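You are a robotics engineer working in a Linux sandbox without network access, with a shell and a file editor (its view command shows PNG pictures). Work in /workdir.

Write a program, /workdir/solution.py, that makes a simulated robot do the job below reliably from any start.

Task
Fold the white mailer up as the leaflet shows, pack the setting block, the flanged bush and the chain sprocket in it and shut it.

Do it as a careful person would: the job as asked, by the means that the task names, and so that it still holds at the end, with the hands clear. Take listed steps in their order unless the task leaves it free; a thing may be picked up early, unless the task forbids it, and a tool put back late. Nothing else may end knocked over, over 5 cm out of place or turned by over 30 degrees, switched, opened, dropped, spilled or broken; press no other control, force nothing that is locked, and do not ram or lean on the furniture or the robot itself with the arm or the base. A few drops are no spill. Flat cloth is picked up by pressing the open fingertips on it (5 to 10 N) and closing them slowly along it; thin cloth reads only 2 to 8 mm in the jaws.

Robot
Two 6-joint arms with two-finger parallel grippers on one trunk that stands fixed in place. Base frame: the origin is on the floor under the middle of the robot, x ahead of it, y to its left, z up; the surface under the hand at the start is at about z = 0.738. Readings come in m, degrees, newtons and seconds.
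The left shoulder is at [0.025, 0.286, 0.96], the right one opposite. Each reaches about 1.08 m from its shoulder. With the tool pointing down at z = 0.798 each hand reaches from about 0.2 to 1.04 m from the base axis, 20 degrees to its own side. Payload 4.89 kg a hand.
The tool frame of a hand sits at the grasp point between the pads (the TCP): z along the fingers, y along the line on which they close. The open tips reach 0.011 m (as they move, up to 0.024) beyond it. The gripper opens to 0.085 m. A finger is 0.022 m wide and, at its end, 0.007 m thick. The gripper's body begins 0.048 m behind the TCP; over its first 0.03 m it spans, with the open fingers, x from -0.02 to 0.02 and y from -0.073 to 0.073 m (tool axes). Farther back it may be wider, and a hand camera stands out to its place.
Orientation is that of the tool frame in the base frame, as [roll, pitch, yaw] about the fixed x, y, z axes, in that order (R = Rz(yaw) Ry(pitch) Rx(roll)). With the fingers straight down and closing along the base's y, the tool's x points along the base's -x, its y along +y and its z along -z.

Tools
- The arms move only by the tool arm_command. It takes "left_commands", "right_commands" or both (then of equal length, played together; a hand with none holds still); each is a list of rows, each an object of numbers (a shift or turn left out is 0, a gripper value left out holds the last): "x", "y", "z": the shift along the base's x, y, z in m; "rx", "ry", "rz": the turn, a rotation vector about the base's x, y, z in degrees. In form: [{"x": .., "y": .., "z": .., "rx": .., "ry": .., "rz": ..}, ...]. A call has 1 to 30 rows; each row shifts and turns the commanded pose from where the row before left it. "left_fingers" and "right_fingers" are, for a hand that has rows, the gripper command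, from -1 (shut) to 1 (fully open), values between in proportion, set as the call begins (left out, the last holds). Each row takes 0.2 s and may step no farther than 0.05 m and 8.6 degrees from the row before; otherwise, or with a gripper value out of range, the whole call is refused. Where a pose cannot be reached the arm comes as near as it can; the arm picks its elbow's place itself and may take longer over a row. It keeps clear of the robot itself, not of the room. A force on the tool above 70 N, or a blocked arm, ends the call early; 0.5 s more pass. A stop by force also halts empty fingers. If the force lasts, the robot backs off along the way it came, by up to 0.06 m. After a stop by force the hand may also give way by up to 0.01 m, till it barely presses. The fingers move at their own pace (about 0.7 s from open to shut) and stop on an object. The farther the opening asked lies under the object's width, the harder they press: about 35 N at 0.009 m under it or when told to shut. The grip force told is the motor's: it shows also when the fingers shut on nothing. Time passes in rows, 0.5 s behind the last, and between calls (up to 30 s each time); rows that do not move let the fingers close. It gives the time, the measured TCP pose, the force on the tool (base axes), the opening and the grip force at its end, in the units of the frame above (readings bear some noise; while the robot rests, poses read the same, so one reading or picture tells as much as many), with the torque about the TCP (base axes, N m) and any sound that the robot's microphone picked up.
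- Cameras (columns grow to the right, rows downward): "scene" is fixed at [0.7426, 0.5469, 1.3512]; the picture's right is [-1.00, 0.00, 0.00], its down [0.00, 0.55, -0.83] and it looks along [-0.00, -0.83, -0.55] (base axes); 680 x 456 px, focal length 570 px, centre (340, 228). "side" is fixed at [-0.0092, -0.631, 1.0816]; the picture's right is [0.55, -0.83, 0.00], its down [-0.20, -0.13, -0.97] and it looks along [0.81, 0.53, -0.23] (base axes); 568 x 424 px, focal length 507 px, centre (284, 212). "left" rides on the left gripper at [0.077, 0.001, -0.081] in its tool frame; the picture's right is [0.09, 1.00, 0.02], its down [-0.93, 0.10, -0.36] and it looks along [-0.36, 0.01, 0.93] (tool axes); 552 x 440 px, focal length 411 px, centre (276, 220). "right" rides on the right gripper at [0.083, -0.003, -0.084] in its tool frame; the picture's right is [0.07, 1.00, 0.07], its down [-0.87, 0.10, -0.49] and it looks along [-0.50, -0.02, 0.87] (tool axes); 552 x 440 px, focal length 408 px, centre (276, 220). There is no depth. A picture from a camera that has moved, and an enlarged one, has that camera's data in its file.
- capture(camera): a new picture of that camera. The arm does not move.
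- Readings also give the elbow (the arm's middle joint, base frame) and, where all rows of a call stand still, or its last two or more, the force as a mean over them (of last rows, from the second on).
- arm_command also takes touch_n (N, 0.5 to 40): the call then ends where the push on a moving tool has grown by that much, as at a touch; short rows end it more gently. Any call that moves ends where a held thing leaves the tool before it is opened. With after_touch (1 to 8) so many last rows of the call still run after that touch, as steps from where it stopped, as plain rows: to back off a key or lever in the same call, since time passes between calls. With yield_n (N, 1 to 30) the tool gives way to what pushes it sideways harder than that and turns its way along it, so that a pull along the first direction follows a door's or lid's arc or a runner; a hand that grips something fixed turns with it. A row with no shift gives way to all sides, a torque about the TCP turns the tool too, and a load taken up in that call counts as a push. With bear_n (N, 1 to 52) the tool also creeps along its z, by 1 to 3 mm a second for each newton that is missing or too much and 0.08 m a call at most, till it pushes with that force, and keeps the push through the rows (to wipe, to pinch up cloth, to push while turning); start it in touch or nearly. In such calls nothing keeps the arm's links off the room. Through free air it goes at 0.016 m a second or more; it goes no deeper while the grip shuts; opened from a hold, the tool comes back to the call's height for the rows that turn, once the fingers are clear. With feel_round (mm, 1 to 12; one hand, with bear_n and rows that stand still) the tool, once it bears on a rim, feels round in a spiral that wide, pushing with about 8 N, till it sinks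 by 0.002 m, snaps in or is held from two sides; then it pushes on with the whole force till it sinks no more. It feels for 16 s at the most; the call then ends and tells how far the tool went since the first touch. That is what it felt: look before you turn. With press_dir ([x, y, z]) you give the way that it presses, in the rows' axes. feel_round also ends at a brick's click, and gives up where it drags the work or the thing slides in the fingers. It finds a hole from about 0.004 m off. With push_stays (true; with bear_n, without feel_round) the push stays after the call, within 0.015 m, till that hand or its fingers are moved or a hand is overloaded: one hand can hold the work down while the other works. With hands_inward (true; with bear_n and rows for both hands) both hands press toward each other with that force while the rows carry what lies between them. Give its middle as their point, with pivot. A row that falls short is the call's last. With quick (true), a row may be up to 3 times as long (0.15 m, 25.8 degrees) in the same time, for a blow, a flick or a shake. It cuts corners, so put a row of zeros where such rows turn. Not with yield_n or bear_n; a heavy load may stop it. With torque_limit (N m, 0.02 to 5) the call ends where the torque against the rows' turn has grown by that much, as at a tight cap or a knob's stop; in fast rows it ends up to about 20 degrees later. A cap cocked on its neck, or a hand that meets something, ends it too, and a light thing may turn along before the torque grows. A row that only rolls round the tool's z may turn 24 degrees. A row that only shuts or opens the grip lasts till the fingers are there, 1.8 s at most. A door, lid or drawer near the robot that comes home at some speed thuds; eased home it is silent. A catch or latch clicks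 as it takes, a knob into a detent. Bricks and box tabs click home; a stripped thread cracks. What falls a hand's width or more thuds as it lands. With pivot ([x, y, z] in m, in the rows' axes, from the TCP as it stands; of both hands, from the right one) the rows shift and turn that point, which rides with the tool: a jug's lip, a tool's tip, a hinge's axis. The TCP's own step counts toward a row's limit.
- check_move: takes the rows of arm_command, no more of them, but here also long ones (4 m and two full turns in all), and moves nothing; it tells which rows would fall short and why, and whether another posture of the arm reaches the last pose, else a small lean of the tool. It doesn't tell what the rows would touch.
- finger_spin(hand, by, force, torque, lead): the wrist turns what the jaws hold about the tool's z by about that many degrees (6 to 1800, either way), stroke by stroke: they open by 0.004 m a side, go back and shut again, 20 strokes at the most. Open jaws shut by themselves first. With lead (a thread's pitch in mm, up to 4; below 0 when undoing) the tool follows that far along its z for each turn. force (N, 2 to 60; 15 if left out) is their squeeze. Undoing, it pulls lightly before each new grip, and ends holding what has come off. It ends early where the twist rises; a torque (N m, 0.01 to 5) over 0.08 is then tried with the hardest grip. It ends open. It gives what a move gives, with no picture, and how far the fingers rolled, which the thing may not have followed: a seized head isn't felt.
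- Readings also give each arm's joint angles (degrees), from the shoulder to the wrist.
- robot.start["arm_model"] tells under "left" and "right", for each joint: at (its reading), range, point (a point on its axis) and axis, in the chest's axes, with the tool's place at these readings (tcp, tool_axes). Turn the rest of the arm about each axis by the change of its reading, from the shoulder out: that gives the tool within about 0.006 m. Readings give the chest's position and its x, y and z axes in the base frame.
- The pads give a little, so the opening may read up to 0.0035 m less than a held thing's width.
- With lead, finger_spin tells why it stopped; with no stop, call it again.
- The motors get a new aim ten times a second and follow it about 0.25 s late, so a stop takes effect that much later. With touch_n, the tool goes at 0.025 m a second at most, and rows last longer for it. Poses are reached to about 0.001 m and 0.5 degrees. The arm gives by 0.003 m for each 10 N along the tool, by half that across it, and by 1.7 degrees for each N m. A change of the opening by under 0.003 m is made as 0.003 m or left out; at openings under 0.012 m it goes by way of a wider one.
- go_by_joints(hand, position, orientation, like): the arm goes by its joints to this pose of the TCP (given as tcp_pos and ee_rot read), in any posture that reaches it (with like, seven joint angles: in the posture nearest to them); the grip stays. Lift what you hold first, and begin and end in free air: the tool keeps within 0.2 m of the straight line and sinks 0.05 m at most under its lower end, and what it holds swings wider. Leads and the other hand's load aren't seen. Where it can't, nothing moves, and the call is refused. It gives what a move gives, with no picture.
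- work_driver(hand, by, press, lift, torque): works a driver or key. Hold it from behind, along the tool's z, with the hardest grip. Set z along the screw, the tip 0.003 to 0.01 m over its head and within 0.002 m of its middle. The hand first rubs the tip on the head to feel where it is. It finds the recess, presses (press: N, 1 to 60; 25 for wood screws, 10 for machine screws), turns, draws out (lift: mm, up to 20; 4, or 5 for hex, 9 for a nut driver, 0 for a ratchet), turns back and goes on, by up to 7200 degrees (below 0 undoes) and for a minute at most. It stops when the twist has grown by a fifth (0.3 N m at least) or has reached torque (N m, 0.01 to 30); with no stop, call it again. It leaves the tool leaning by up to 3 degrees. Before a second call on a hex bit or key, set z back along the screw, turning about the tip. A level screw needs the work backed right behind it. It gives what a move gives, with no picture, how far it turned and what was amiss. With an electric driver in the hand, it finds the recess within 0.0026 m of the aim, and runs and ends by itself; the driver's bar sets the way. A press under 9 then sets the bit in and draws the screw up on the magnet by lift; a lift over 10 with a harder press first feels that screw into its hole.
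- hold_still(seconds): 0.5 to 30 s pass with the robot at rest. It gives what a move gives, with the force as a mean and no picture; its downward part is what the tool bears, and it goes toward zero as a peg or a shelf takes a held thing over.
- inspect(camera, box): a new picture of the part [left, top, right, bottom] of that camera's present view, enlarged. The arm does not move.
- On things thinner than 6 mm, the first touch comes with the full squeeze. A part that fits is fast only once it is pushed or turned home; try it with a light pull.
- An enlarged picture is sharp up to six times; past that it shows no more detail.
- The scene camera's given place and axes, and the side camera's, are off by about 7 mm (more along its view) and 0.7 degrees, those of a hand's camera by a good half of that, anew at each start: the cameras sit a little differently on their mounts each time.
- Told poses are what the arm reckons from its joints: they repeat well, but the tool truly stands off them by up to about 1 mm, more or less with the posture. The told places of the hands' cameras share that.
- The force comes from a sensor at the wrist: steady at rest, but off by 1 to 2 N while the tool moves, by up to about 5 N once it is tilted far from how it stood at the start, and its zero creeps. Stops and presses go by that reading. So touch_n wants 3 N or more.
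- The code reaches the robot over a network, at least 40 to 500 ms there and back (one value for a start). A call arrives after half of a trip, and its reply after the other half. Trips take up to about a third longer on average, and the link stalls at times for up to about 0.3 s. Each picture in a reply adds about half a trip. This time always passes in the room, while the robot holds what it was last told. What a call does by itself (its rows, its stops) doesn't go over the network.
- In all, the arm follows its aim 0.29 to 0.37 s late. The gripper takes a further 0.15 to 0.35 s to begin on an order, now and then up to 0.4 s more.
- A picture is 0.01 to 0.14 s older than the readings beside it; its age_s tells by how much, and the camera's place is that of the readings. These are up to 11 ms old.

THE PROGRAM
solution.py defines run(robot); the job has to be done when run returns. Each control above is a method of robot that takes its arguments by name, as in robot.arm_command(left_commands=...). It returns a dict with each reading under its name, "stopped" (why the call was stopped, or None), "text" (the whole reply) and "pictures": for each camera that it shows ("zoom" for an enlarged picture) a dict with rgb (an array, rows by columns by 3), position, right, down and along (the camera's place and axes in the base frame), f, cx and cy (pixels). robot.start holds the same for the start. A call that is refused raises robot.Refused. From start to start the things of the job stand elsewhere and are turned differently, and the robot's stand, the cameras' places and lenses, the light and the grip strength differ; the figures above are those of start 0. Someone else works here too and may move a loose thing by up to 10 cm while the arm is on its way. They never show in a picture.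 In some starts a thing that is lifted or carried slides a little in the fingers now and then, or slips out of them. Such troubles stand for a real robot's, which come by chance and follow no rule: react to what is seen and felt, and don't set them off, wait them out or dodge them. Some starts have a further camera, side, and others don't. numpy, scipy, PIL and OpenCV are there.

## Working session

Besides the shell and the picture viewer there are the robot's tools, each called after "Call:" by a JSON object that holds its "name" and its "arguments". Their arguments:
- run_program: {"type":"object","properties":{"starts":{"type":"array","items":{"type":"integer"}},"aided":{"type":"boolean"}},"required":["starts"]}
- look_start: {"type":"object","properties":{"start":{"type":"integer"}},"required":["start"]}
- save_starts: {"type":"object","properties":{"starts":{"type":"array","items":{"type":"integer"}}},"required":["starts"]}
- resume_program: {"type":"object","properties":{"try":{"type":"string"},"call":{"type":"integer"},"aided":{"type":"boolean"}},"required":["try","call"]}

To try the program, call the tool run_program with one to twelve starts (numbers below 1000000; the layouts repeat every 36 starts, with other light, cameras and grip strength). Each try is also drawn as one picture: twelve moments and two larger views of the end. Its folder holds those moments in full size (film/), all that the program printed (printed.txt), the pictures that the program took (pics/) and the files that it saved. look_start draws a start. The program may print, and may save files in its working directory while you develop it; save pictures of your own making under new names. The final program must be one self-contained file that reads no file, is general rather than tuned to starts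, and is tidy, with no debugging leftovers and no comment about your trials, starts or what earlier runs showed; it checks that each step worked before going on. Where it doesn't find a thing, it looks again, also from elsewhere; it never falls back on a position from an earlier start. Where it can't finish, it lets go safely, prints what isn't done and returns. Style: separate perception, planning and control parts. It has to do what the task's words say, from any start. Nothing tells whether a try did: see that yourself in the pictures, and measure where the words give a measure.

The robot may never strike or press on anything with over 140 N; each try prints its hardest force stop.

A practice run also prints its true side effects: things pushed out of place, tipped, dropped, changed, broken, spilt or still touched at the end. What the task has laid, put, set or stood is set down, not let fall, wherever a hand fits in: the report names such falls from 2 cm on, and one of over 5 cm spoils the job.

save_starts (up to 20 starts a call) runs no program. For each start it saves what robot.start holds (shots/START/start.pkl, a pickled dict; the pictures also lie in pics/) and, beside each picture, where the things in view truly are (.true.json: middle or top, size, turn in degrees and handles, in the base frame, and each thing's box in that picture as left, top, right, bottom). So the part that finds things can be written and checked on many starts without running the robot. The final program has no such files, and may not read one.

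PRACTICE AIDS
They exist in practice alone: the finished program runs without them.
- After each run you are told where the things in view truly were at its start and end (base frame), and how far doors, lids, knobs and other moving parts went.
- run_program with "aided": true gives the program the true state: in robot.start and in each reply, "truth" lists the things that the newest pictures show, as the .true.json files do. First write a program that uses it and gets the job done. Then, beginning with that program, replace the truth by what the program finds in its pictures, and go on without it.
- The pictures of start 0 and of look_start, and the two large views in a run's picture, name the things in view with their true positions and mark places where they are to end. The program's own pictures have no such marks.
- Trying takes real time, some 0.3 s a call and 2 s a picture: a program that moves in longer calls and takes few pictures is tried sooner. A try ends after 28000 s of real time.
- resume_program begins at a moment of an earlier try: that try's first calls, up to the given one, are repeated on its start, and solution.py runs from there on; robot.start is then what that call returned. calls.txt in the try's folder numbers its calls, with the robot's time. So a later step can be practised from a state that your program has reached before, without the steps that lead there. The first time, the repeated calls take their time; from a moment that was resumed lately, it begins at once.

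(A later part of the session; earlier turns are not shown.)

View /workdir/runs/070_start414/film.png

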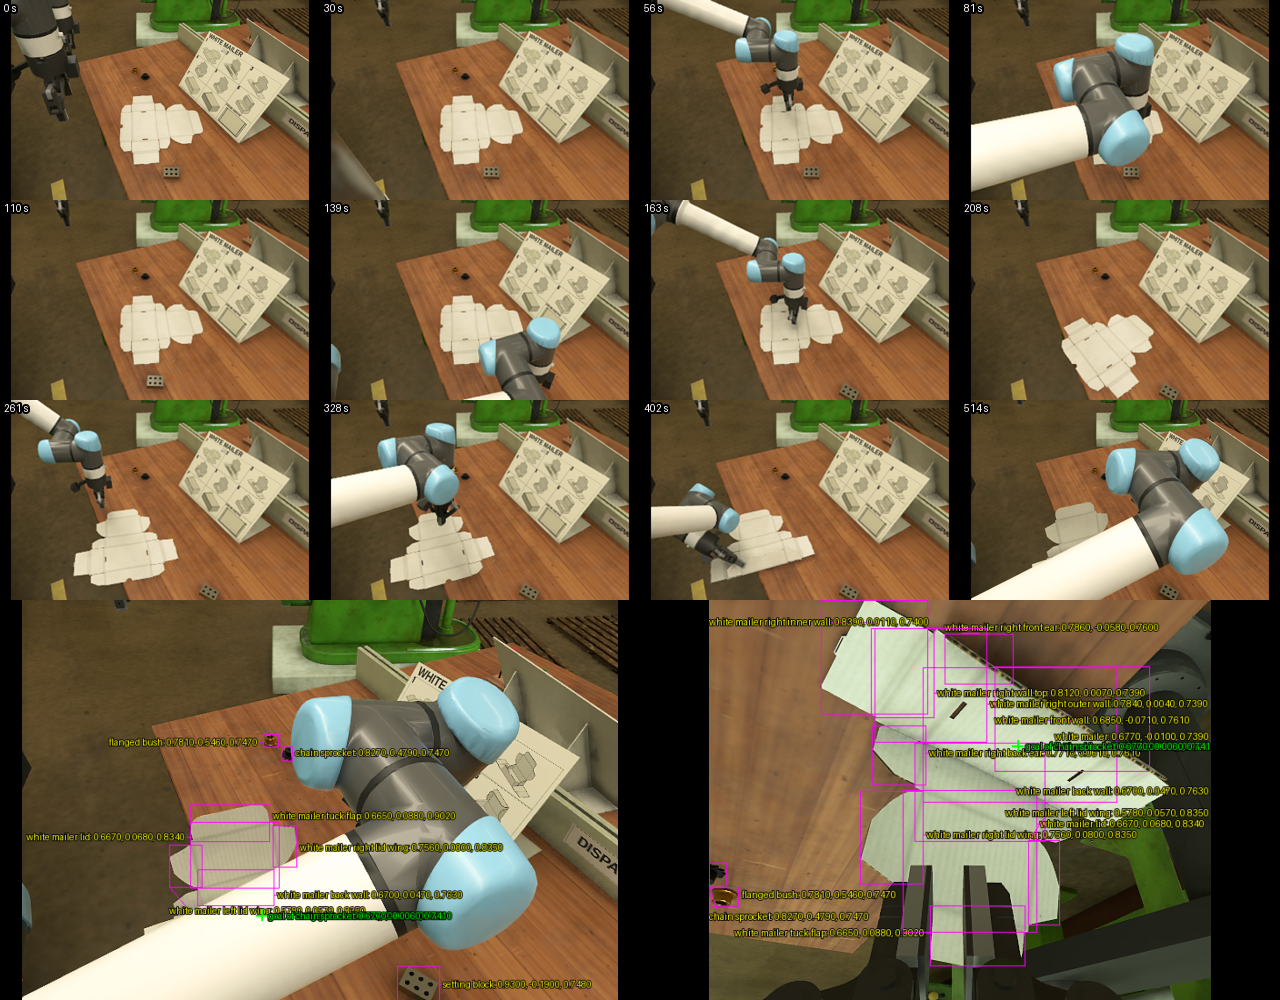

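```bash
cd /workdir; cat src/c0_arm.py src/d_control.py
```

```text
# ======================================================================================
# Planning
# ======================================================================================

class Arm:
    """An arm's kinematics, from the model that the robot tells."""

    MOVING = [0, 1, 3, 4, 5, 6]

    def __init__(self, model, chest):
        self.known = np.array(model["at"], float)[self.MOVING]
        self.limits = np.array(model["range"], float)[self.MOVING]
        self.points = (np.array(model["point"])[self.MOVING] + chest) * 1000
        self.axes = unit(np.array(model["axis"])[self.MOVING])
        self.hand = pose(Rotation.from_matrix(np.array(model["tool_axes"]).T).as_matrix(),
                         (np.array(model["tcp"]) + chest) * 1000) @ shift(0, 0, TIP)

    def forward(self, joints):
        """The hand's pose, and a point and the direction of each joint's axis."""
        frame, points, axes = np.eye(4), [], []
        for point, axis, angle in zip(self.points, self.axes, joints - self.known):
            points.append(apply(frame, point))
            axes.append(frame[:3, :3] @ axis)
            frame = frame @ turn(axis, angle, point)
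        return frame @ self.hand, np.array(points), np.array(axes)

    def follow(self, goal, joints):
        """The joint angles near the given ones that reach the pose, and whether they do."""
        for _ in range(30):
            reached, points, axes = self.forward(joints)
            moved, turned = difference(reached, goal)
            error = np.r_[moved, 300 * np.radians(turned)]
            if np.linalg.norm(error) < 0.5:
                return joints, True
            jacobian = np.vstack([np.cross(axes, reached[:3, 3] - points).T, 300 * axes.T])
            change = jacobian.T @ np.linalg.solve(jacobian @ jacobian.T + 10 * np.eye(6), error)
            joints = joints + np.degrees(change / max(1, np.abs(change).max() / 0.3))
        return joints, False

    def posture(self, goal, flipped=False):
        """Joint angles for the pose with the elbow up, or None if it is out of reach."""
        goal = rigid(goal)
        lean = np.cross(self.hand[:3, 2], goal[:3, 2])
        angle = np.degrees(np.arctan2(np.linalg.norm(lean), self.hand[:3, 2] @ goal[:3, 2]))
        unrolled = pose(rotation(unit(lean) * angle) @ self.hand[:3, :3], goal[:3, 3])
        joints = self.known
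        for share in (0.34, 0.67, 1.0):
            joints, _ = self.follow(between(self.hand, unrolled, share), joints)
        roll = yaw_of(inverse(unrolled) @ goal) * np.sign(self.axes[5] @ self.hand[:3, 2])
        joints = joints + np.array([0, 0, 0, 0, 0, roll])
        if flipped:
            joints = joints * (1, 1, 1, 1, -1, 1) + (0, 0, 0, -180, 0, 180)
        joints, reached = self.follow(goal, joints)
        joints[5] = wrap(joints[5])
        return joints if reached and self.slack(joints) > 0 else None

    @staticmethod
    def short_of_flip(start, end):
        """The posture on the way between the two in which the wrist is still bent as usual."""
        return start + (end - start) * (20 - start[4]) / (end[4] - start[4])

    def slack(self, joints):
        """How far the joint nearest to its end is from it."""
        return min((joints - self.limits[:, 0]).min(), (self.limits[:, 1] - joints).min())

    def reaches(self, *goals):
        """Whether all the poses are reached with some range to spare."""
        postures = (self.posture(goal) for goal in goals)
        return all(joints is not None and self.slack(joints) > 10 for joints in postures)

    def drawn_in(self, goal):
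        """The pose, moved toward the shoulder as far as reach asks for."""
        inward = unit((self.points[0] - goal[:3, 3]) * (1, 1, 0))
        nearer = (shift(*inward * distance) @ goal for distance in range(0, 200, 15))
        return next((candidate for candidate in nearer if self.reaches(candidate)), goal)


# ======================================================================================
# Control
# ======================================================================================

class Rig:
    """The link to the robot: turns paths of poses into rows and keeps the latest readings."""

    def __init__(self, robot):
        self.robot = robot
        self.reading = robot.start
        self.sounds = ""
        self.left, self.right = Hand(self, "left", -1), Hand(self, "right", 1)
        self.hands = (self.left, self.right)

    def on(self, side):
        return self.right if side > 0 else self.left

    def call(self, control, **arguments):
        try:
            reply = getattr(self.robot, control)(**arguments)
        except self.robot.Refused as refusal:
            raise Trouble(f"{control} was refused: {refusal}") from refusal
        if "left_tcp_pos" in reply:
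            self.reading = reply
        self.sounds += str(reply.get("heard") or "")
        return reply

    def wait(self, seconds):
        self.call("hold_still", seconds=seconds)

    def move(self, paths, openings=None, step=30.0, turn_step=7.0, wary=False, **options):
        """Lead the hands through their poses, in step; True if a touch ended the move.

        After a stop by force they feel their way on warily, and give up if they meet anything.
        """
        hands = list(paths)
        rows, last = [], [hand.aim for hand in hands]
        for goal in zip(*paths.values()):
            goal = [rigid(p) for p in goal]
            spans = [np.linalg.norm(difference(a, b), axis=1) for a, b in zip(last, goal)]
            count = max(1, int(np.ceil(np.max(np.array(spans) / (step, turn_step)))))
            rows += [[between(a, b, (k + 1) / count) for a, b in zip(last, goal)]
                     for k in range(count)]
            last = goal
        for hand, opening in (openings or {}).items():
            options[hand.name + "_fingers"] = float(np.clip(opening / 42.5 - 1, -1, 1))
        for first in range(0, len(rows), 30):
            batch = rows[first:first + 30]
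            commands = {hand.name + "_commands": [hand.row_to(row[k]) for row in batch]
                        for k, hand in enumerate(hands)}
            reply = self.call("arm_command", **commands, **options)
            if not reply["stopped"] and "out of reach" not in reply["text"]:
                continue
            for hand in hands:
                hand.aim = hand.pose
            why = reply["stopped"] or "a pose is out of reach"
            if "left the tool" in why and any(hand.loaded for hand in hands):
                raise Slipped(why)
            if "force on the tool changed" in why:
                return True
            gaps = [np.linalg.norm(difference(hands[0].aim, row[0])) for row in batch]
            rest = dict(zip(hands, zip(*rows[first + int(np.argmin(gaps)):])))
            if "left the tool" in why:
                return self.move(rest, None, step, turn_step, wary, **options)
            if wary or "passed its limit" not in why:
                raise Trouble(why)
            if {"touch_n", "bear_n"} & options.keys():
                return self.move(rest, None, step, turn_step, True, **options)
            if self.move(rest, None, 4.0, 2.0, True, touch_n=40, **options):
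                raise Trouble(why)
            break
        return False


class Hand:
    """One arm with its gripper and camera. `side` is -1 for the left one, 1 for the right."""

    def __init__(self, rig, name, side):
        self.rig, self.name, self.side = rig, name, side
        self.arm = Arm(rig.reading["arm_model"][name], rig.reading["chest position"])
        self.aim = self.pose
        self.camera = Camera(inverse(self.pose) @ told_pose(rig.reading["pictures"][name]))
        self.loaded = False

    def read(self, what):
        return np.array(self.rig.reading[f"{self.name}_{what}"], float)

    @property
    def pose(self):
        axes = Rotation.from_euler("xyz", self.read("ee_rot"), degrees=True).as_matrix()
        return pose(axes, self.read("tcp_pos") * 1000) @ shift(0, 0, TIP)

    @property
    def opening(self):
        return float(self.read("gripper_width")) * 1000

    @property
    def joints(self):
        return self.read("joint angles")[Arm.MOVING]

    @property
    def other(self):
        return self.rig.on(-self.side)

    def row_to(self, goal):
        moved, turned = difference(backed(self.aim, TIP), backed(goal, TIP))
        self.aim = goal
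        return dict(zip(("x", "y", "z", "rx", "ry", "rz"), map(float, [*moved / 1000, *turned])))

    def move(self, *poses, opening=None, **options):
        return self.rig.move({self: poses}, None if opening is None else {self: opening}, **options)

    def settle(self):
        """In free air, take out what the hand stands off its aim."""
        goal, self.aim = self.aim, self.pose
        self.move(goal)

    def fly(self, goal, opening=None):
        """Go straight through free air, turning the way that the wrist's range allows."""
        goal, self.aim = rigid(goal), self.pose
        start, end = self.joints, self.arm.posture(goal)
        if end is None:
            raise Trouble(f"the {self.name} arm has no posture for a pose")
        shares = np.linspace(0, 1, int(np.abs(end - start).max() / 15) + 2)[1:-1]
        way = [pose(self.arm.forward(start + (end - start) * share)[0][:3, :3],
                    between(self.aim, goal, share)[:3, 3]) for share in shares]
        self.move(*way, goal, goal, opening=opening, step=45.0, turn_step=8.0)

    def travel(self, goal, floor, opening=None):
        """Fly up to the height `floor`, over to the goal and down to it."""
        for way in (self.pose, goal):
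            if way[2, 3] < floor - 5:
                self.fly(self.arm.drawn_in(raised(way, floor - way[2, 3])))
        self.fly(goal, opening)

    def take_posture(self, joints):
        goal = backed(self.arm.forward(joints)[0], TIP)
        angles = Rotation.from_matrix(goal[:3, :3]).as_euler("xyz", degrees=True)
        self.rig.call("go_by_joints", hand=self.name, position=(goal[:3, 3] / 1000).tolist(),
                      orientation=angles.tolist(), like=np.insert(joints, 2, 0.0).tolist())
        self.aim = self.pose

    def swing(self, goal, flipped):
        """Go by the joints from the usual posture to the one with the wrist flipped, or back.

        In two legs the hand strays less from a straight line; if the first is refused, one must do.
        """
        start, end = self.joints, self.arm.posture(goal, flipped)
        if end is None:
            raise Trouble(f"the {self.name} arm has no posture for a pose")
        with contextlib.suppress(Trouble):
            self.take_posture(self.arm.short_of_flip(start, end))
        self.take_posture(end)

    def grip(self, opening):
        self.move(self.aim, opening=opening)
        return self.opening

    def press(self, force, rows=6):
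        """Bear down with this force, and keep it while the other hand works."""
        self.move(*[self.aim] * rows, bear_n=force, press_dir=[0, 0, -1], push_stays=True)
        self.aim = self.pose

    def sink(self, depth, most_force):
        """Go down against a resistance under which the arm gives; returns how far it went."""
        top = self.pose[2, 3]
        for _ in range(20):
            left = depth - (top - self.pose[2, 3])
            if left < 0.7 or self.read("force")[2] > most_force:
                break
            self.move(*[raised(self.aim, -min(left / 2.2, 3.5))] * 2)
        self.move(raised(self.aim, self.pose[2, 3] - self.aim[2, 3] - 1))
        return top - self.pose[2, 3]

    def lift(self, height):
        self.aim = self.pose
        self.move(raised(self.aim, height))

    def picture(self):
        picture = self.rig.call("capture", camera=self.name)["pictures"][self.name]
        hidden = [apply(self.pose, body) for body in finger_bodies(self.opening)]
        hidden += [apply(self.other.pose, body)
                   for body in finger_bodies(self.other.opening) + WRIST_BODIES]
        return View(picture, self.camera, hidden)

    def look(self, viewpoint):
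        self.fly(viewpoint, 0)
        return self.picture()
```

```bash
cd /workdir; sed -n 1,345p src/e_job.py
```

```text
# ======================================================================================
# The job
# ======================================================================================

PLACE = {"x": 8, "y": 8, "yaw": 4}
SURE, AGREED = 0.86, 0.72  # shares of the model's edges that are found where it puts them


def lens_doubts(hands):
    return {(hand.camera, k): doubt for hand in hands
            for k, doubt in enumerate((4, 4, 6, 0.4, 0.4, 0.4, 0.3))}


class Job:
    """The steps of the task, each with its check."""

    def __init__(self, robot):
        self.rig = Rig(robot)
        self.hands = self.rig.hands
        self.parts = [kind() for kind in SEATS]
        self.bench = self.mailer = self.side = None

    def steps(self):
        return [("find the mailer and the parts", self.survey),
                ("bring the blank to the bench's edge", self.slide_blank),
                ("raise the front and back walls", self.raise_walls),
                ("turn the mailer to the front", self.turn_to_front),
                ("fold in the ears", self.fold_all_ears),
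                ("roll the side walls over the ears", self.roll_sides),
                ("pack the parts", self.pack),
                ("fold the lid's wings and flap", self.fold_lid_edges),
                ("shut the lid", self.shut)]

    def at(self, local):
        return self.mailer.frame @ local

    def along(self, path):
        return [self.at(local) for local in path]

    def shifted(self, frame, x, y, z):
        """The frame, moved along the mailer's axes."""
        return shift(*self.mailer.frame[:3, :3] @ (x, y, z)) @ frame

    def above(self, height):
        return self.mailer.frame[2, 3] + height

    def rest(self, *hands):
        for hand in hands:
            if np.linalg.norm(difference(hand.pose, rest_pose(hand.side))) > 10:
                hand.fly(rest_pose(hand.side), 0)

    # ---- looking ---------------------------------------------------------------------

    def pictures_from(self, places):
        """Each hand's views from places(side), a list of (eye, target)."""
        views = []
        for hand in self.hands:
            self.rest(hand.other, hand)
            views += [hand.look(viewing_pose(hand.camera, *place)) for place in places(hand.side)]
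        self.rest(*self.hands)
        return views

    def survey_pictures(self):
        return self.pictures_from(lambda side: [
            ((x, -side * y, BENCH_HEIGHT + z), (target[0], -side * target[1], BENCH_HEIGHT))
            for (x, y, z), target in SURVEY])

    def calibrate(self, views, guess, doubts):
        """Fit the flat blank and the cameras' errors together; keep them if the views agree."""
        before = [hand.camera.error for hand in self.hands]
        found = fit_mailer(views, guess, {**PLACE, "size": 1, **doubts, **lens_doubts(self.hands)},
                           (16, 10, 6, 4, 3, 2, 1.5))
        if found.agreement > SURE:
            self.mailer = found
            return True
        for hand, error in zip(self.hands, before):
            hand.camera.error = error
        return False

    def feel_blank(self):
        """The blank as last seen, at the height where a fingertip finds it."""
        point = apply(self.mailer.frame, (0, 20, CARD))
        hand = self.rig.on(-point[1])
        hand.travel(tool(point + 12 * Z, -Z, -X), self.above(90), 0)
        hand.press(5, 14)
        error = hand.pose[2, 3] - point[2]
        hand.lift(90)
        if abs(error) > 12:
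            raise Trouble("the blank is not felt where it is seen")
        return Mailer(raised(self.mailer.frame, error))

    def survey(self):
        for _ in range(3):
            views = self.survey_pictures()
            if (self.calibrate(views, Mailer(find_blank(views, BENCH_HEIGHT)), {"z": 10})
                    and self.calibrate(views, self.feel_blank(), {})):
                break
        else:
            raise Trouble("the flat mailer is not seen")
        self.bench = Bench(views, self.mailer.frame)
        for part in self.parts:
            part.find(views, self.bench, self.parts)
        for part in self.parts:
            self.locate(part)

    def observe(self, hand, viewpoints, creases=(), cases=({},)):
        """Look at the mailer and refit it, with the named creases free.

        Each case gives angles that some creases may have now; the one that suits best is kept.
        """
        doubts = {**PLACE, **{name: 8 for name in creases}}
        guesses = [Mailer(self.mailer.frame, {**self.mailer.folds, **case}) for case in cases]
        for farther in (0, 55):
            views = [hand.look(raised(backed(place, farther), farther)) for place in viewpoints]
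            fits = []
            for reach, yaw_reach, enough in ((9, 4, SURE), (120, 30, AGREED)):
                fits += [fit_mailer(views, search_mailer(views, guess, reach, yaw_reach), doubts)
                         for guess in guesses]
                found = max(fits, key=lambda fit: fit.evidence)
                if found.agreement > enough:
                    self.mailer = found
                    return found.folds
        raise Trouble("the mailer is not seen as it should be")

    def viewpoints(self, hand, eyes, target):
        """Poses that show a point from the eyes; all are given as if on the mailer's right."""
        target, *eyes = apply(self.mailer.frame, np.array([target, *eyes]) * (hand.side, 1, 1))
        return [viewing_pose(hand.camera, eye, target) for eye in eyes]

    def observe_blank(self):
        middle = apply(self.mailer.frame, BALANCE)
        hand = self.rig.on(-middle[1])
        self.rest(hand.other)
        try:
            self.observe(hand, [overlook(hand, middle, 420)])
        except Trouble:
            views = self.survey_pictures()
            if not self.calibrate(views, Mailer(find_blank(views, self.above(0))), {}):
                raise

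    def observe_from(self, side, creases=(), cases=({},)):
        hand = self.rig.on(side)
        viewpoints = self.viewpoints(hand, [(200, -190, 250), (270, -5, 240)], (70, -10, 30))
        return self.observe(hand, viewpoints, ("front", "back", *creases), cases)

    def look_for(self, part, distance=320, reach=110, strictness=1.0):
        hand = self.rig.on(-part.place[1])
        self.rest(hand.other)
        hand.travel(overlook(hand, part.place, distance), self.clear_height(), 0)
        return part.find([hand.picture()], self.bench, self.parts, reach, strictness)

    def locate(self, part):
        """Find a part from close by: where it last was, or else on a sweep over the bench."""
        last = [] if part.frame is None else [part.frame]
        if last and self.look_for(part):
            return
        for frame in last + [self.bench.frame @ shift(x, y, 0) for x, y in SWEEP]:
            part.frame = frame
            if self.look_for(part, 390, 250, 0.7) and self.look_for(part):
                return
        raise Trouble(f"the {part.name} is not found")

    # ---- moving parts ----------------------------------------------------------------

    def clear_height(self):
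        return self.above(240 if self.mailer.folds.get("back") else 100)

    def others(self, part):
        return [other for other in self.parts if other is not part and not other.packed]

    def approach(self, part, grasp):
        """Close in on the part, looking twice; False if it is no longer where it was."""
        hand = grasp.hand
        self.rest(hand.other)
        hand.travel(backed(grasp.at(part.place), 110), self.clear_height(), grasp.opening)
        for reach, distance in ((110, 45), (20, 25)):
            before = part.frame
            if not part.find([hand.picture()], self.bench, self.parts, reach):
                self.locate(part)
                return False
            turned = wrap(yaw_of(part.frame) - yaw_of(before), 180)
            if np.linalg.norm(part.place - before[:3, 3]) > 8 or abs(turned) > 10:
                return False
            grasp.yaw += turned
            hand.fly(backed(grasp.at(part.place), distance))
        return True

    def take(self, part, grasp):
        hand = grasp.hand
        if not self.approach(part, grasp):
            return False
        if not hand.move(grasp.at(part.place), touch_n=8):
            if abs(hand.grip(0) - grasp.width) < 7:
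                hand.loaded = True
                return True
            hand.grip(grasp.opening)
        hand.move(backed(hand.aim, 60))
        return False

    def set_down(self, grasp, place, yaw, height):
        hand, seated = grasp.hand, grasp.at(place, yaw)
        hand.move(raised(seated, 24))
        hand.settle()
        if hand.opening < grasp.width - 12:
            raise Slipped("the fingers are empty")
        hand.move(raised(seated, -3), touch_n=3, step=3.0)
        hand.loaded = False
        hand.grip(hand.opening + 7)
        hand.move(raised(seated, height))

    def lose(self, part, hand):
        hand.loaded = False
        part.frame = level(*hand.pose[:2, 3], self.above(0), 0)
        hand.lift(40)
        self.locate(part)

    def park(self, part, box, needed, standing=None):
        """Set a part down out of the way, where it can be taken for packing."""
        others = self.others(part)
        grasp = plan_grasp(part, part.frame, self.hands, others, self.bench, standing)
        parking = grasp and plan_parking(part, grasp, self.hands, others, self.bench, box, needed)
        if not parking:
            return False
        if self.take(part, grasp):
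            frame, yaw = parking
            try:
                grasp.hand.move(raised(grasp.hand.aim, OVER_PARTS))
                grasp.hand.fly(raised(grasp.at(frame[:3, 3], yaw), OVER_PARTS))
                self.set_down(grasp, frame[:3, 3], yaw, 60)
                part.frame = frame
                self.locate(part)
            except Slipped:
                self.lose(part, grasp.hand)
        return True

    def clear_way(self, strokes):
        """Park one part that is in the way or would be hard to take later; False if none is."""
        box = station(self.bench, self.mailer.frame, PACKING_DEPTH)
        needed = keep_clear(self.bench, strokes)
        in_way = [part for part in self.parts if needed(part.place) > -part.radius - 12]
        awkward = [part for part in self.parts if part not in in_way and not plan_grasp(
            part, part.frame, self.hands, self.others(part), self.bench, box, True, 2)]
        if any(self.park(part, box, needed) for part in in_way + awkward):
            return True
        if in_way:
            raise Trouble(f"the {in_way[0].name} cannot be moved out of the way")
        return False

    # ---- folding the tray ------------------------------------------------------------

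    def stroke(self, count, frames):
        """Slide the blank through the frames under one or two fingertips."""
        if count == 1:
            spots = {self.rig.on(-apply(frames[0], BALANCE)[1]): BALANCE}
        else:
            spots = {hand: turning_spot(self.bench, frames, hand.side) for hand in self.hands}
        paths = {hand: fingertip_path(hand, frames, spot) for hand, spot in spots.items()}
        self.rest(*self.hands)
        for hand, path in paths.items():
            hand.travel(raised(path[0], 4), self.above(60), 0)
        self.rig.move({hand: [hand.aim] * 4 for hand in paths}, bear_n=10, press_dir=[0, 0, -1])
        self.rig.move({hand: [raised(p, 4) for p in path[1:]] for hand, path in paths.items()},
                      step=12.0, bear_n=10, press_dir=[0, 0, -1])
        for hand in paths:
            hand.aim = hand.pose
        self.rig.move({hand: [raised(hand.aim, 70)] for hand in paths})
        self.mailer.frame = frames[-1]

    def slide_blank(self):
        self.side = overhanging_side(self.bench)
        for _ in range(20):
            self.observe_blank()
            goal = walls_station(self.bench, self.mailer.frame, self.side)
            off = inverse(goal) @ self.mailer.frame
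            if abs(off[0, 3]) < 4 and abs(off[1, 3]) < 20 and abs(yaw_of(off)) < 2:
                if self.calibrate_closely():
                    return
            else:
                strokes = plan_strokes(self.bench, self.mailer.frame, goal)
                if not self.clear_way(strokes):
                    self.stroke(*strokes[0])
        raise Trouble("the blank does not stay at the bench's edge")

    def calibrate_closely(self):
        middle = apply(self.mailer.frame, (0, 20, CARD))
        views = self.pictures_from(lambda side: [
            (middle + self.bench.frame[:3, :3] @ (side * x, y, z), middle)
            for x, y, z in ((270, -20, 250), (30, -220, 320), (30, -40, 270), (-110, -15, 400))])
        return self.calibrate(views, self.feel_blank(), {})

    def raise_wall(self, end, start):
        """Bend the wall well past upright and hold it there, so that it springs back to upright."""
        hand = self.rig.on(self.side * end)

        def holding(first, last):
            return self.along(wall_grip(self.side, end, angle) for angle in steps(first, last, 6))

        grip = holding(start, start)[0]
        self.rest(*self.hands)
        hand.swing(raised(backed(grip, 20), 150), True)
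        hand.move(raised(backed(grip, 70), 40), backed(grip, 70), opening=34)
        hand.settle()
        hand.move(grip)
        if hand.grip(0) > 1:
            hand.move(*holding(start, WALL_OVERBEND))
            self.rig.wait(CREASE_SETS_IN)
            hand.move(*holding(WALL_OVERBEND, 88))
        hand.grip(30)
        hand.move(backed(hand.aim, 70), self.shifted(backed(hand.aim, 70), 0, end * 70, 150))
        hand.swing(rest_pose(hand.side), False)

    def raise_walls(self):
        hand = self.rig.on(-self.side)
        for _ in range(5):
            cases = [{"front": front, "back": back} for front, back in ((0, 0), (81, 0), (81, 81))]
            viewpoints = self.viewpoints(hand, [(-110, -200, 280), (-10, -230, 250)], (0, 0, 30))
            folds = self.observe(hand, viewpoints, ("front", "back"), cases)
            low = [end for end in (-1, 1) if folds[WALLS[end]] < 70]
            if not low:
                return
            self.raise_wall(low[0], folds[WALLS[low[0]]] * (folds[WALLS[low[0]]] > 15))
        raise Trouble("a wall does not stay up")

    def turn_to_front(self):
        """Turn the mailer by its front wall, until both side panels overhang the bench's edge."""
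        hand, grip = self.rig.on(-self.side), front_wall_grip(self.side)
        goal = station(self.bench, self.mailer.frame, SIDES_DEPTH)
        for _ in range(4):
            start = self.mailer.frame
            hand.travel(self.at(grip), self.above(150), 40)
            if hand.grip(0) > 1:
                hand.move(*(between(start, goal, share) @ grip for share in steps(0, 1, 0.05)))
                self.mailer.frame = goal
            hand.grip(30)
            hand.lift(130)
            self.observe_from(hand.side)
            off = inverse(goal) @ self.mailer.frame
            ends = apply(off, [(-170, 0, 0), (170, 0, 0)])
            if abs(off[0, 3]) < 25 and np.abs(ends[:, 1]).max() < 6:
                return
        raise Trouble("the mailer does not stay square to the bench's edge")

    def fold_ear(self, side, end):
        hand = self.rig.on(side)
        ready = ear_push(side, end, 0, 14)
```

```bash
cd /workdir; sed -n 345,660p src/e_job.py
```

```text
        ready = ear_push(side, end, 0, 14)
        hand.fly(self.at(shift(side * 45, 0, 60) @ ready), EAR_OPENING)
        hand.fly(self.at(shift(side * 45, 0, 0) @ ready))
        path = [ready] + [ear_push(side, end, angle) for angle in steps(0, EAR_OVERBEND, 10)]
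        hand.move(*self.along(path))
        hand.move(self.at(ear_pinch(side, end)), opening=8)
        self.rig.wait(3)
        hand.move(*[self.at(ear_push(side, end, EAR_OVERBEND))] * 4, opening=EAR_OPENING)
        leaving = ear_push(side, end, 100)
        hand.move(self.at(leaving), self.at(shift(side * 70, 0, 0) @ leaving))

    def fold_ears(self, side):
        names = [(EARS[end], side) for end in (-1, 1)]
        cases = [dict(zip(names, angles)) for angles in itertools.product((97, 0), repeat=2)]
        for _ in range(3):
            for end, name in zip((-1, 1), names):
                if self.mailer.folds[name] < 80:
                    self.fold_ear(side, end)
            folds = self.observe_from(side, names, cases)
            if min(folds[name] for name in names) >= 80:
                return
        raise Trouble("an ear does not stay folded in")

    def hold_base(self, hand):
        hold = self.at(base_hold(hand.side))
        hand.fly(backed(hold, 130), 0)
        hand.fly(hold)
        hand.press(25)

    def hold_ears(self, hand):
        hand.fly(self.at(ears_grip(hand.side, 100, 77)), 36)
        hand.move(self.at(ears_grip(hand.side, 37, 77)), self.at(ears_grip(hand.side, 37)))
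        hand.settle()
        if hand.grip(1.5) < 2:
            raise Trouble("the ears are not between the fingers")

    def fold_all_ears(self):
        for side in (self.side, -self.side):
            holder = self.rig.on(-side)
            self.rest(holder.other)
            self.hold_base(holder)
            self.observe_from(side)
            self.fold_ears(side)
            holder.lift(20)
            holder.move(backed(holder.aim, 130))
            self.rest(holder)

    def square_walls(self, holder):
        """Draw the held ears down, which pulls the walls in, until they are upright."""
        for _ in range(6):
            folds = self.observe_from(-holder.side)
            drop = ears_drop(folds)
            if -1.8 < drop < 1.2:
                return
            if drop > 0:
                drop = holder.sink(drop, 32)
            else:
                holder.grip(36)
                self.hold_ears(holder)
                drop = -10
            folds.update({wall: folds[wall] + drop * rate for wall, rate in TILT_PER_DROP.items()})
        raise Trouble("the walls do not come upright")

    def edge_at(self, side):
        """The y of the bench's edge where the side panel ends."""
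        return -self.bench.depth_of(apply(self.mailer.frame, (side * 190, 0, 0)))

    def align(self, holder):
        """Slide the held mailer until its far side panel overhangs the bench as it should."""
        for _ in range(4):
            if abs(self.edge_at(-holder.side) + SIDES_DEPTH) < 6:
                return
            goal = station(self.bench, self.mailer.frame, SIDES_DEPTH)
            holder.move(goal @ inverse(self.mailer.frame) @ holder.aim, step=5.0)
            self.mailer.frame = goal
            self.observe_from(-holder.side)
        raise Trouble("the mailer does not stay square to the bench's edge")

    def lift_side(self, hand):
        for margin in (22, 27):
            path = self.along(side_lift(hand.side, self.edge_at(hand.side) - margin))
            hand.fly(path[0], 0)
            if not hand.move(path[1], touch_n=8, step=5.0):
                return hand.move(*path[2:], step=15.0)
        raise Trouble("the fingers do not get past the bench's edge")

    def roll_over(self, hand):
        """Stand the side panel up and roll it over the ears; the fingers end astride it."""
        if self.mailer.folds["outer", hand.side] < 20:
            self.align(hand.other)
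            self.lift_side(hand)
            hand.grip(ROLL_OPENING)
            hand.move(*self.along(side_roll(hand.side)))
        else:
            path = self.along(side_regain(hand.side))
            hand.fly(raised(path[0], 50), 30)
            hand.move(*path, step=10.0)

    def seat_tab(self, hand):
        """Squeeze the double wall flat and draw it down, so that its tab enters the slot."""
        for opening, z in ((30, 19), (0, 20), (0, 22)):
            hand.move(*[self.at(side_wall_grip(hand.side, z))] * 5, opening=opening)
        hand.sink(3.5, 34)
        hand.grip(60)
        hand.move(self.at(side_wall_grip(hand.side, 80)))

    def click_home(self, hand):
        hand.travel(self.at(side_wall_grip(hand.side, 59, 78)), self.above(100), 0)
        for force in (24, 36):
            hand.press(force, 8)
            if "click" in self.rig.sounds:
                break
        hand.lift(40)
        return "click" in self.rig.sounds

    def roll_side(self, hand):
        side, self.rig.sounds = hand.side, ""
        for _ in range(4):
            self.roll_over(hand)
            self.seat_tab(hand)
            cases = [side_folds(side, *angles) for angles in (SIDE_ROLLED, SIDE_SPRUNG)]
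            if self.observe_from(side, (), cases)["outer", side] > 80 and self.click_home(hand):
                return self.mailer.folds.update(side_folds(side, *SIDE_LOCKED))
        raise Trouble("a side wall's tab does not click home")

    def roll_sides(self):
        first, second = self.rig.on(-self.side), self.rig.on(self.side)
        self.hold_ears(first)
        self.square_walls(first)
        self.roll_side(second)
        second.fly(self.at(side_wall_grip(second.side, 75)), 30)
        second.fly(self.at(side_wall_grip(second.side, 24)))
        second.grip(0)
        second.press(10)
        first.grip(25)
        first.lift(15)
        first.move(backed(first.aim, 60))
        self.observe_from(first.side)
        self.roll_side(first)
        first.move(self.shifted(first.aim, first.side * 150, 0, 100))
        second.press(2)
        second.move(self.shifted(second.aim, 0, PACKING_DEPTH - SIDES_DEPTH, 0), step=12.0)
        self.mailer.frame = self.shifted(self.mailer.frame, 0, PACKING_DEPTH - SIDES_DEPTH, 0)
        second.grip(30)
        second.lift(80)
        self.rest(second)

    # ---- packing and shutting --------------------------------------------------------

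    def carry_in(self, part, grasp):
        hand, (x, y, _) = grasp.hand, SEATS[type(part)]
        yaw, depth = yaw_of(self.mailer.frame), apply(inverse(self.mailer.frame), part.place)[1]

        def over(x, y, z):
            return grasp.at(apply(self.mailer.frame, (x, y, z)), yaw)

        hand.move(raised(hand.aim, OVER_PARTS))
        if abs(apply(inverse(self.mailer.frame), part.place)[0]) < ROUND_WINGS and depth > 0:
            hand.fly(over(hand.side * ROUND_WINGS, depth, OVER_PARTS))
        hand.fly(over(hand.side * ROUND_WINGS, y - grasp.lean, OVER_PARTS))
        hand.move(over(hand.side * 150, y - grasp.lean, OVER_WALLS),
                  over(x, y - grasp.lean, OVER_WALLS), over(x, y, OVER_WALLS - 10))
        self.set_down(grasp, apply(self.mailer.frame, (x, y, CARD)), yaw, OVER_WALLS)
        hand.move(over(x, y - grasp.lean - 10, 110))
        part.frame = self.at(shift(x, y, 0))

    def check_packed(self, part, hand):
        view = hand.look(*self.viewpoints(hand, [(20, -110, 300)], (0, 0, 20)))
        if not part.find([view], self.bench, self.parts, 50, strictness=0.7):
            self.locate(part)
        x, y, _ = apply(inverse(self.mailer.frame), part.place)
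        part.packed = abs(x) < EAR_X and abs(y) < WALL_Y

    def try_packing(self, part):
        side = 1 if apply(inverse(self.mailer.frame), part.place)[0] > 0 else -1
        self.rest(self.rig.on(-side))
        self.observe_from(side, ["lid"])
        box, others = self.mailer.frame, self.others(part)
        grasp = plan_grasp(part, part.frame, self.hands, others, self.bench, box, True, -3)
        if grasp is None:
            self.park(part, box, keep_clear(self.bench, []), box)
        elif self.take(part, grasp):
            try:
                self.carry_in(part, grasp)
            except Slipped:
                self.lose(part, grasp.hand)
            self.check_packed(part, grasp.hand)

    def pack(self):
        for part in self.parts:
            for _ in range(8):
                self.try_packing(part)
                if part.packed:
                    break
            else:
                raise Trouble(f"the {part.name} could not be packed")

    def pinch(self, hand, grip):
        hand.fly(backed(self.at(grip), 80), 34)
        hand.fly(self.at(grip))
        if hand.grip(0) < 1:
            raise Trouble("the lid is not between the fingers")

    def let_go(self, hand):
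        hand.grip(30)
        hand.move(backed(hand.aim, 90))

    def bend_flap(self, hand):
        self.pinch(hand.other, lid_grip(-hand.side))
        ready = flap_push(hand.side, 0, 15)
        hand.fly(self.at(shift(hand.side * 110, 0, 0) @ ready), 0)
        angles = [*steps(0, FLAP_BEND, 10), 100, 80, 60, 50]
        hand.move(*self.along([ready] + [flap_push(hand.side, angle) for angle in angles]))
        hand.move(backed(hand.aim, 70))
        self.let_go(hand.other)

    def fold_wing(self, hand):
        side, folds = hand.side, self.mailer.folds
        self.pinch(hand.other, flap_grip(-side, folds["flap"]))
        ready = wing_push(side, 0, 15)
        hand.fly(self.at(shift(side * 60, 0, 20) @ ready), 0)
        hand.move(*self.along([ready] + [wing_push(side, a) for a in steps(0, WING_OVERBEND, 11)]))
        self.rig.wait(CREASE_SETS_IN)
        hand.move(*self.along([wing_push(side, a) for a in steps(WING_OVERBEND, 80, 16)]
                              + [shift(side * 70, 0, 0) @ wing_push(side, 80)]))
        self.let_go(hand.other)

    def observe_lid(self, *cases):
        """The lid's creases, which are as they last were or as in one of the cases."""
        hand = self.rig.on(-self.side)
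        self.rest(hand.other)
        eyes = [(170, 10, 390), (250, -150, 270), (30, -250, 300)]
        creases = ("lid", "flap", ("wing", -1), ("wing", 1))
        return self.observe(hand, self.viewpoints(hand, eyes, (0, 0, 65)), creases, ({}, *cases))

    def fold_lid_edges(self):
        """One hand steadies the lid while the other bends the flap or overbends a wing."""
        folds = self.observe_lid()
        for _ in range(7):
            open_wings = [hand for hand in self.hands if folds["wing", hand.side] < 87]
            if folds["flap"] > 35 and not open_wings:
                return
            self.rest(*self.hands)
            if folds["flap"] > 35:
                self.fold_wing(open_wings[0])
                folds = self.observe_lid({("wing", open_wings[0].side): 95})
            else:
                self.bend_flap(self.rig.on(self.side))
                folds = self.observe_lid({"flap": 50})
        raise Trouble("the lid's flap or a wing does not stay folded")

    def tuck(self, hand):
        """Lead the flap in, while the other hand keeps the box from sliding back."""
        stop, folds = self.at(back_stop(-hand.side)), self.mailer.folds
        hand.other.fly(self.shifted(backed(stop, 130), 0, 15, 0), 0)
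        hand.other.fly(self.shifted(stop, 0, 15, 0))
        hand.other.move(stop)
        path = self.along(tuck_path(hand.side, folds["lid"], folds["flap"]))
        hand.travel(path[0], self.above(235), TUCK_OPENING)
        hand.move(*path[1:])
        hand.lift(100)
        hand.other.move(self.shifted(stop, 0, 15, 0), self.shifted(backed(stop, 130), 0, 15, 0))

    def press_lid(self, hand):
        hand.travel(self.at(lid_press(90)), self.above(130), 0)
        hand.move(self.at(lid_press(53)), touch_n=15, step=5.0)
        hand.press(8)
        self.rig.wait(CREASE_SETS_IN)
        hand.lift(80)

    def shut(self):
        hand, folds = self.rig.on(-self.side), self.mailer.folds
        for _ in range(8):
            if folds["lid"] > LID_LOWERED:
                self.press_lid(hand)
            else:
                self.tuck(hand)
            folds = self.observe_lid(LID_SPRUNG, LID_TUCKED, LID_SHUT)
            if folds["lid"] > 88:
                return self.rest(hand)
        raise Trouble("the lid does not stay shut")

    def withdraw(self, hand):
        """Set down what the hand carries, let go and draw back."""
        hand.aim = hand.pose
        if hand.loaded:
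            hand.loaded = False
            hand.move(raised(hand.aim, self.above(5) - hand.aim[2, 3]), touch_n=4, step=5.0)
        hand.grip(hand.opening + 10)
        hand.move(backed(hand.aim, 90), touch_n=20)


def run(robot):
    job = Job(robot)
    todo = job.steps()
    try:
        while todo:
            todo[0][1]()
            todo.pop(0)
        print("The mailer is folded, packed and shut.")
    except Trouble as trouble:
        print(f"Stopped: {trouble}. Not done: {'; '.join(name for name, _ in todo)}.")
        for hand in job.hands:
            try:
                job.withdraw(hand)
            except Trouble as further:
                print(f"The {hand.name} hand could not draw back: {further}.")
```

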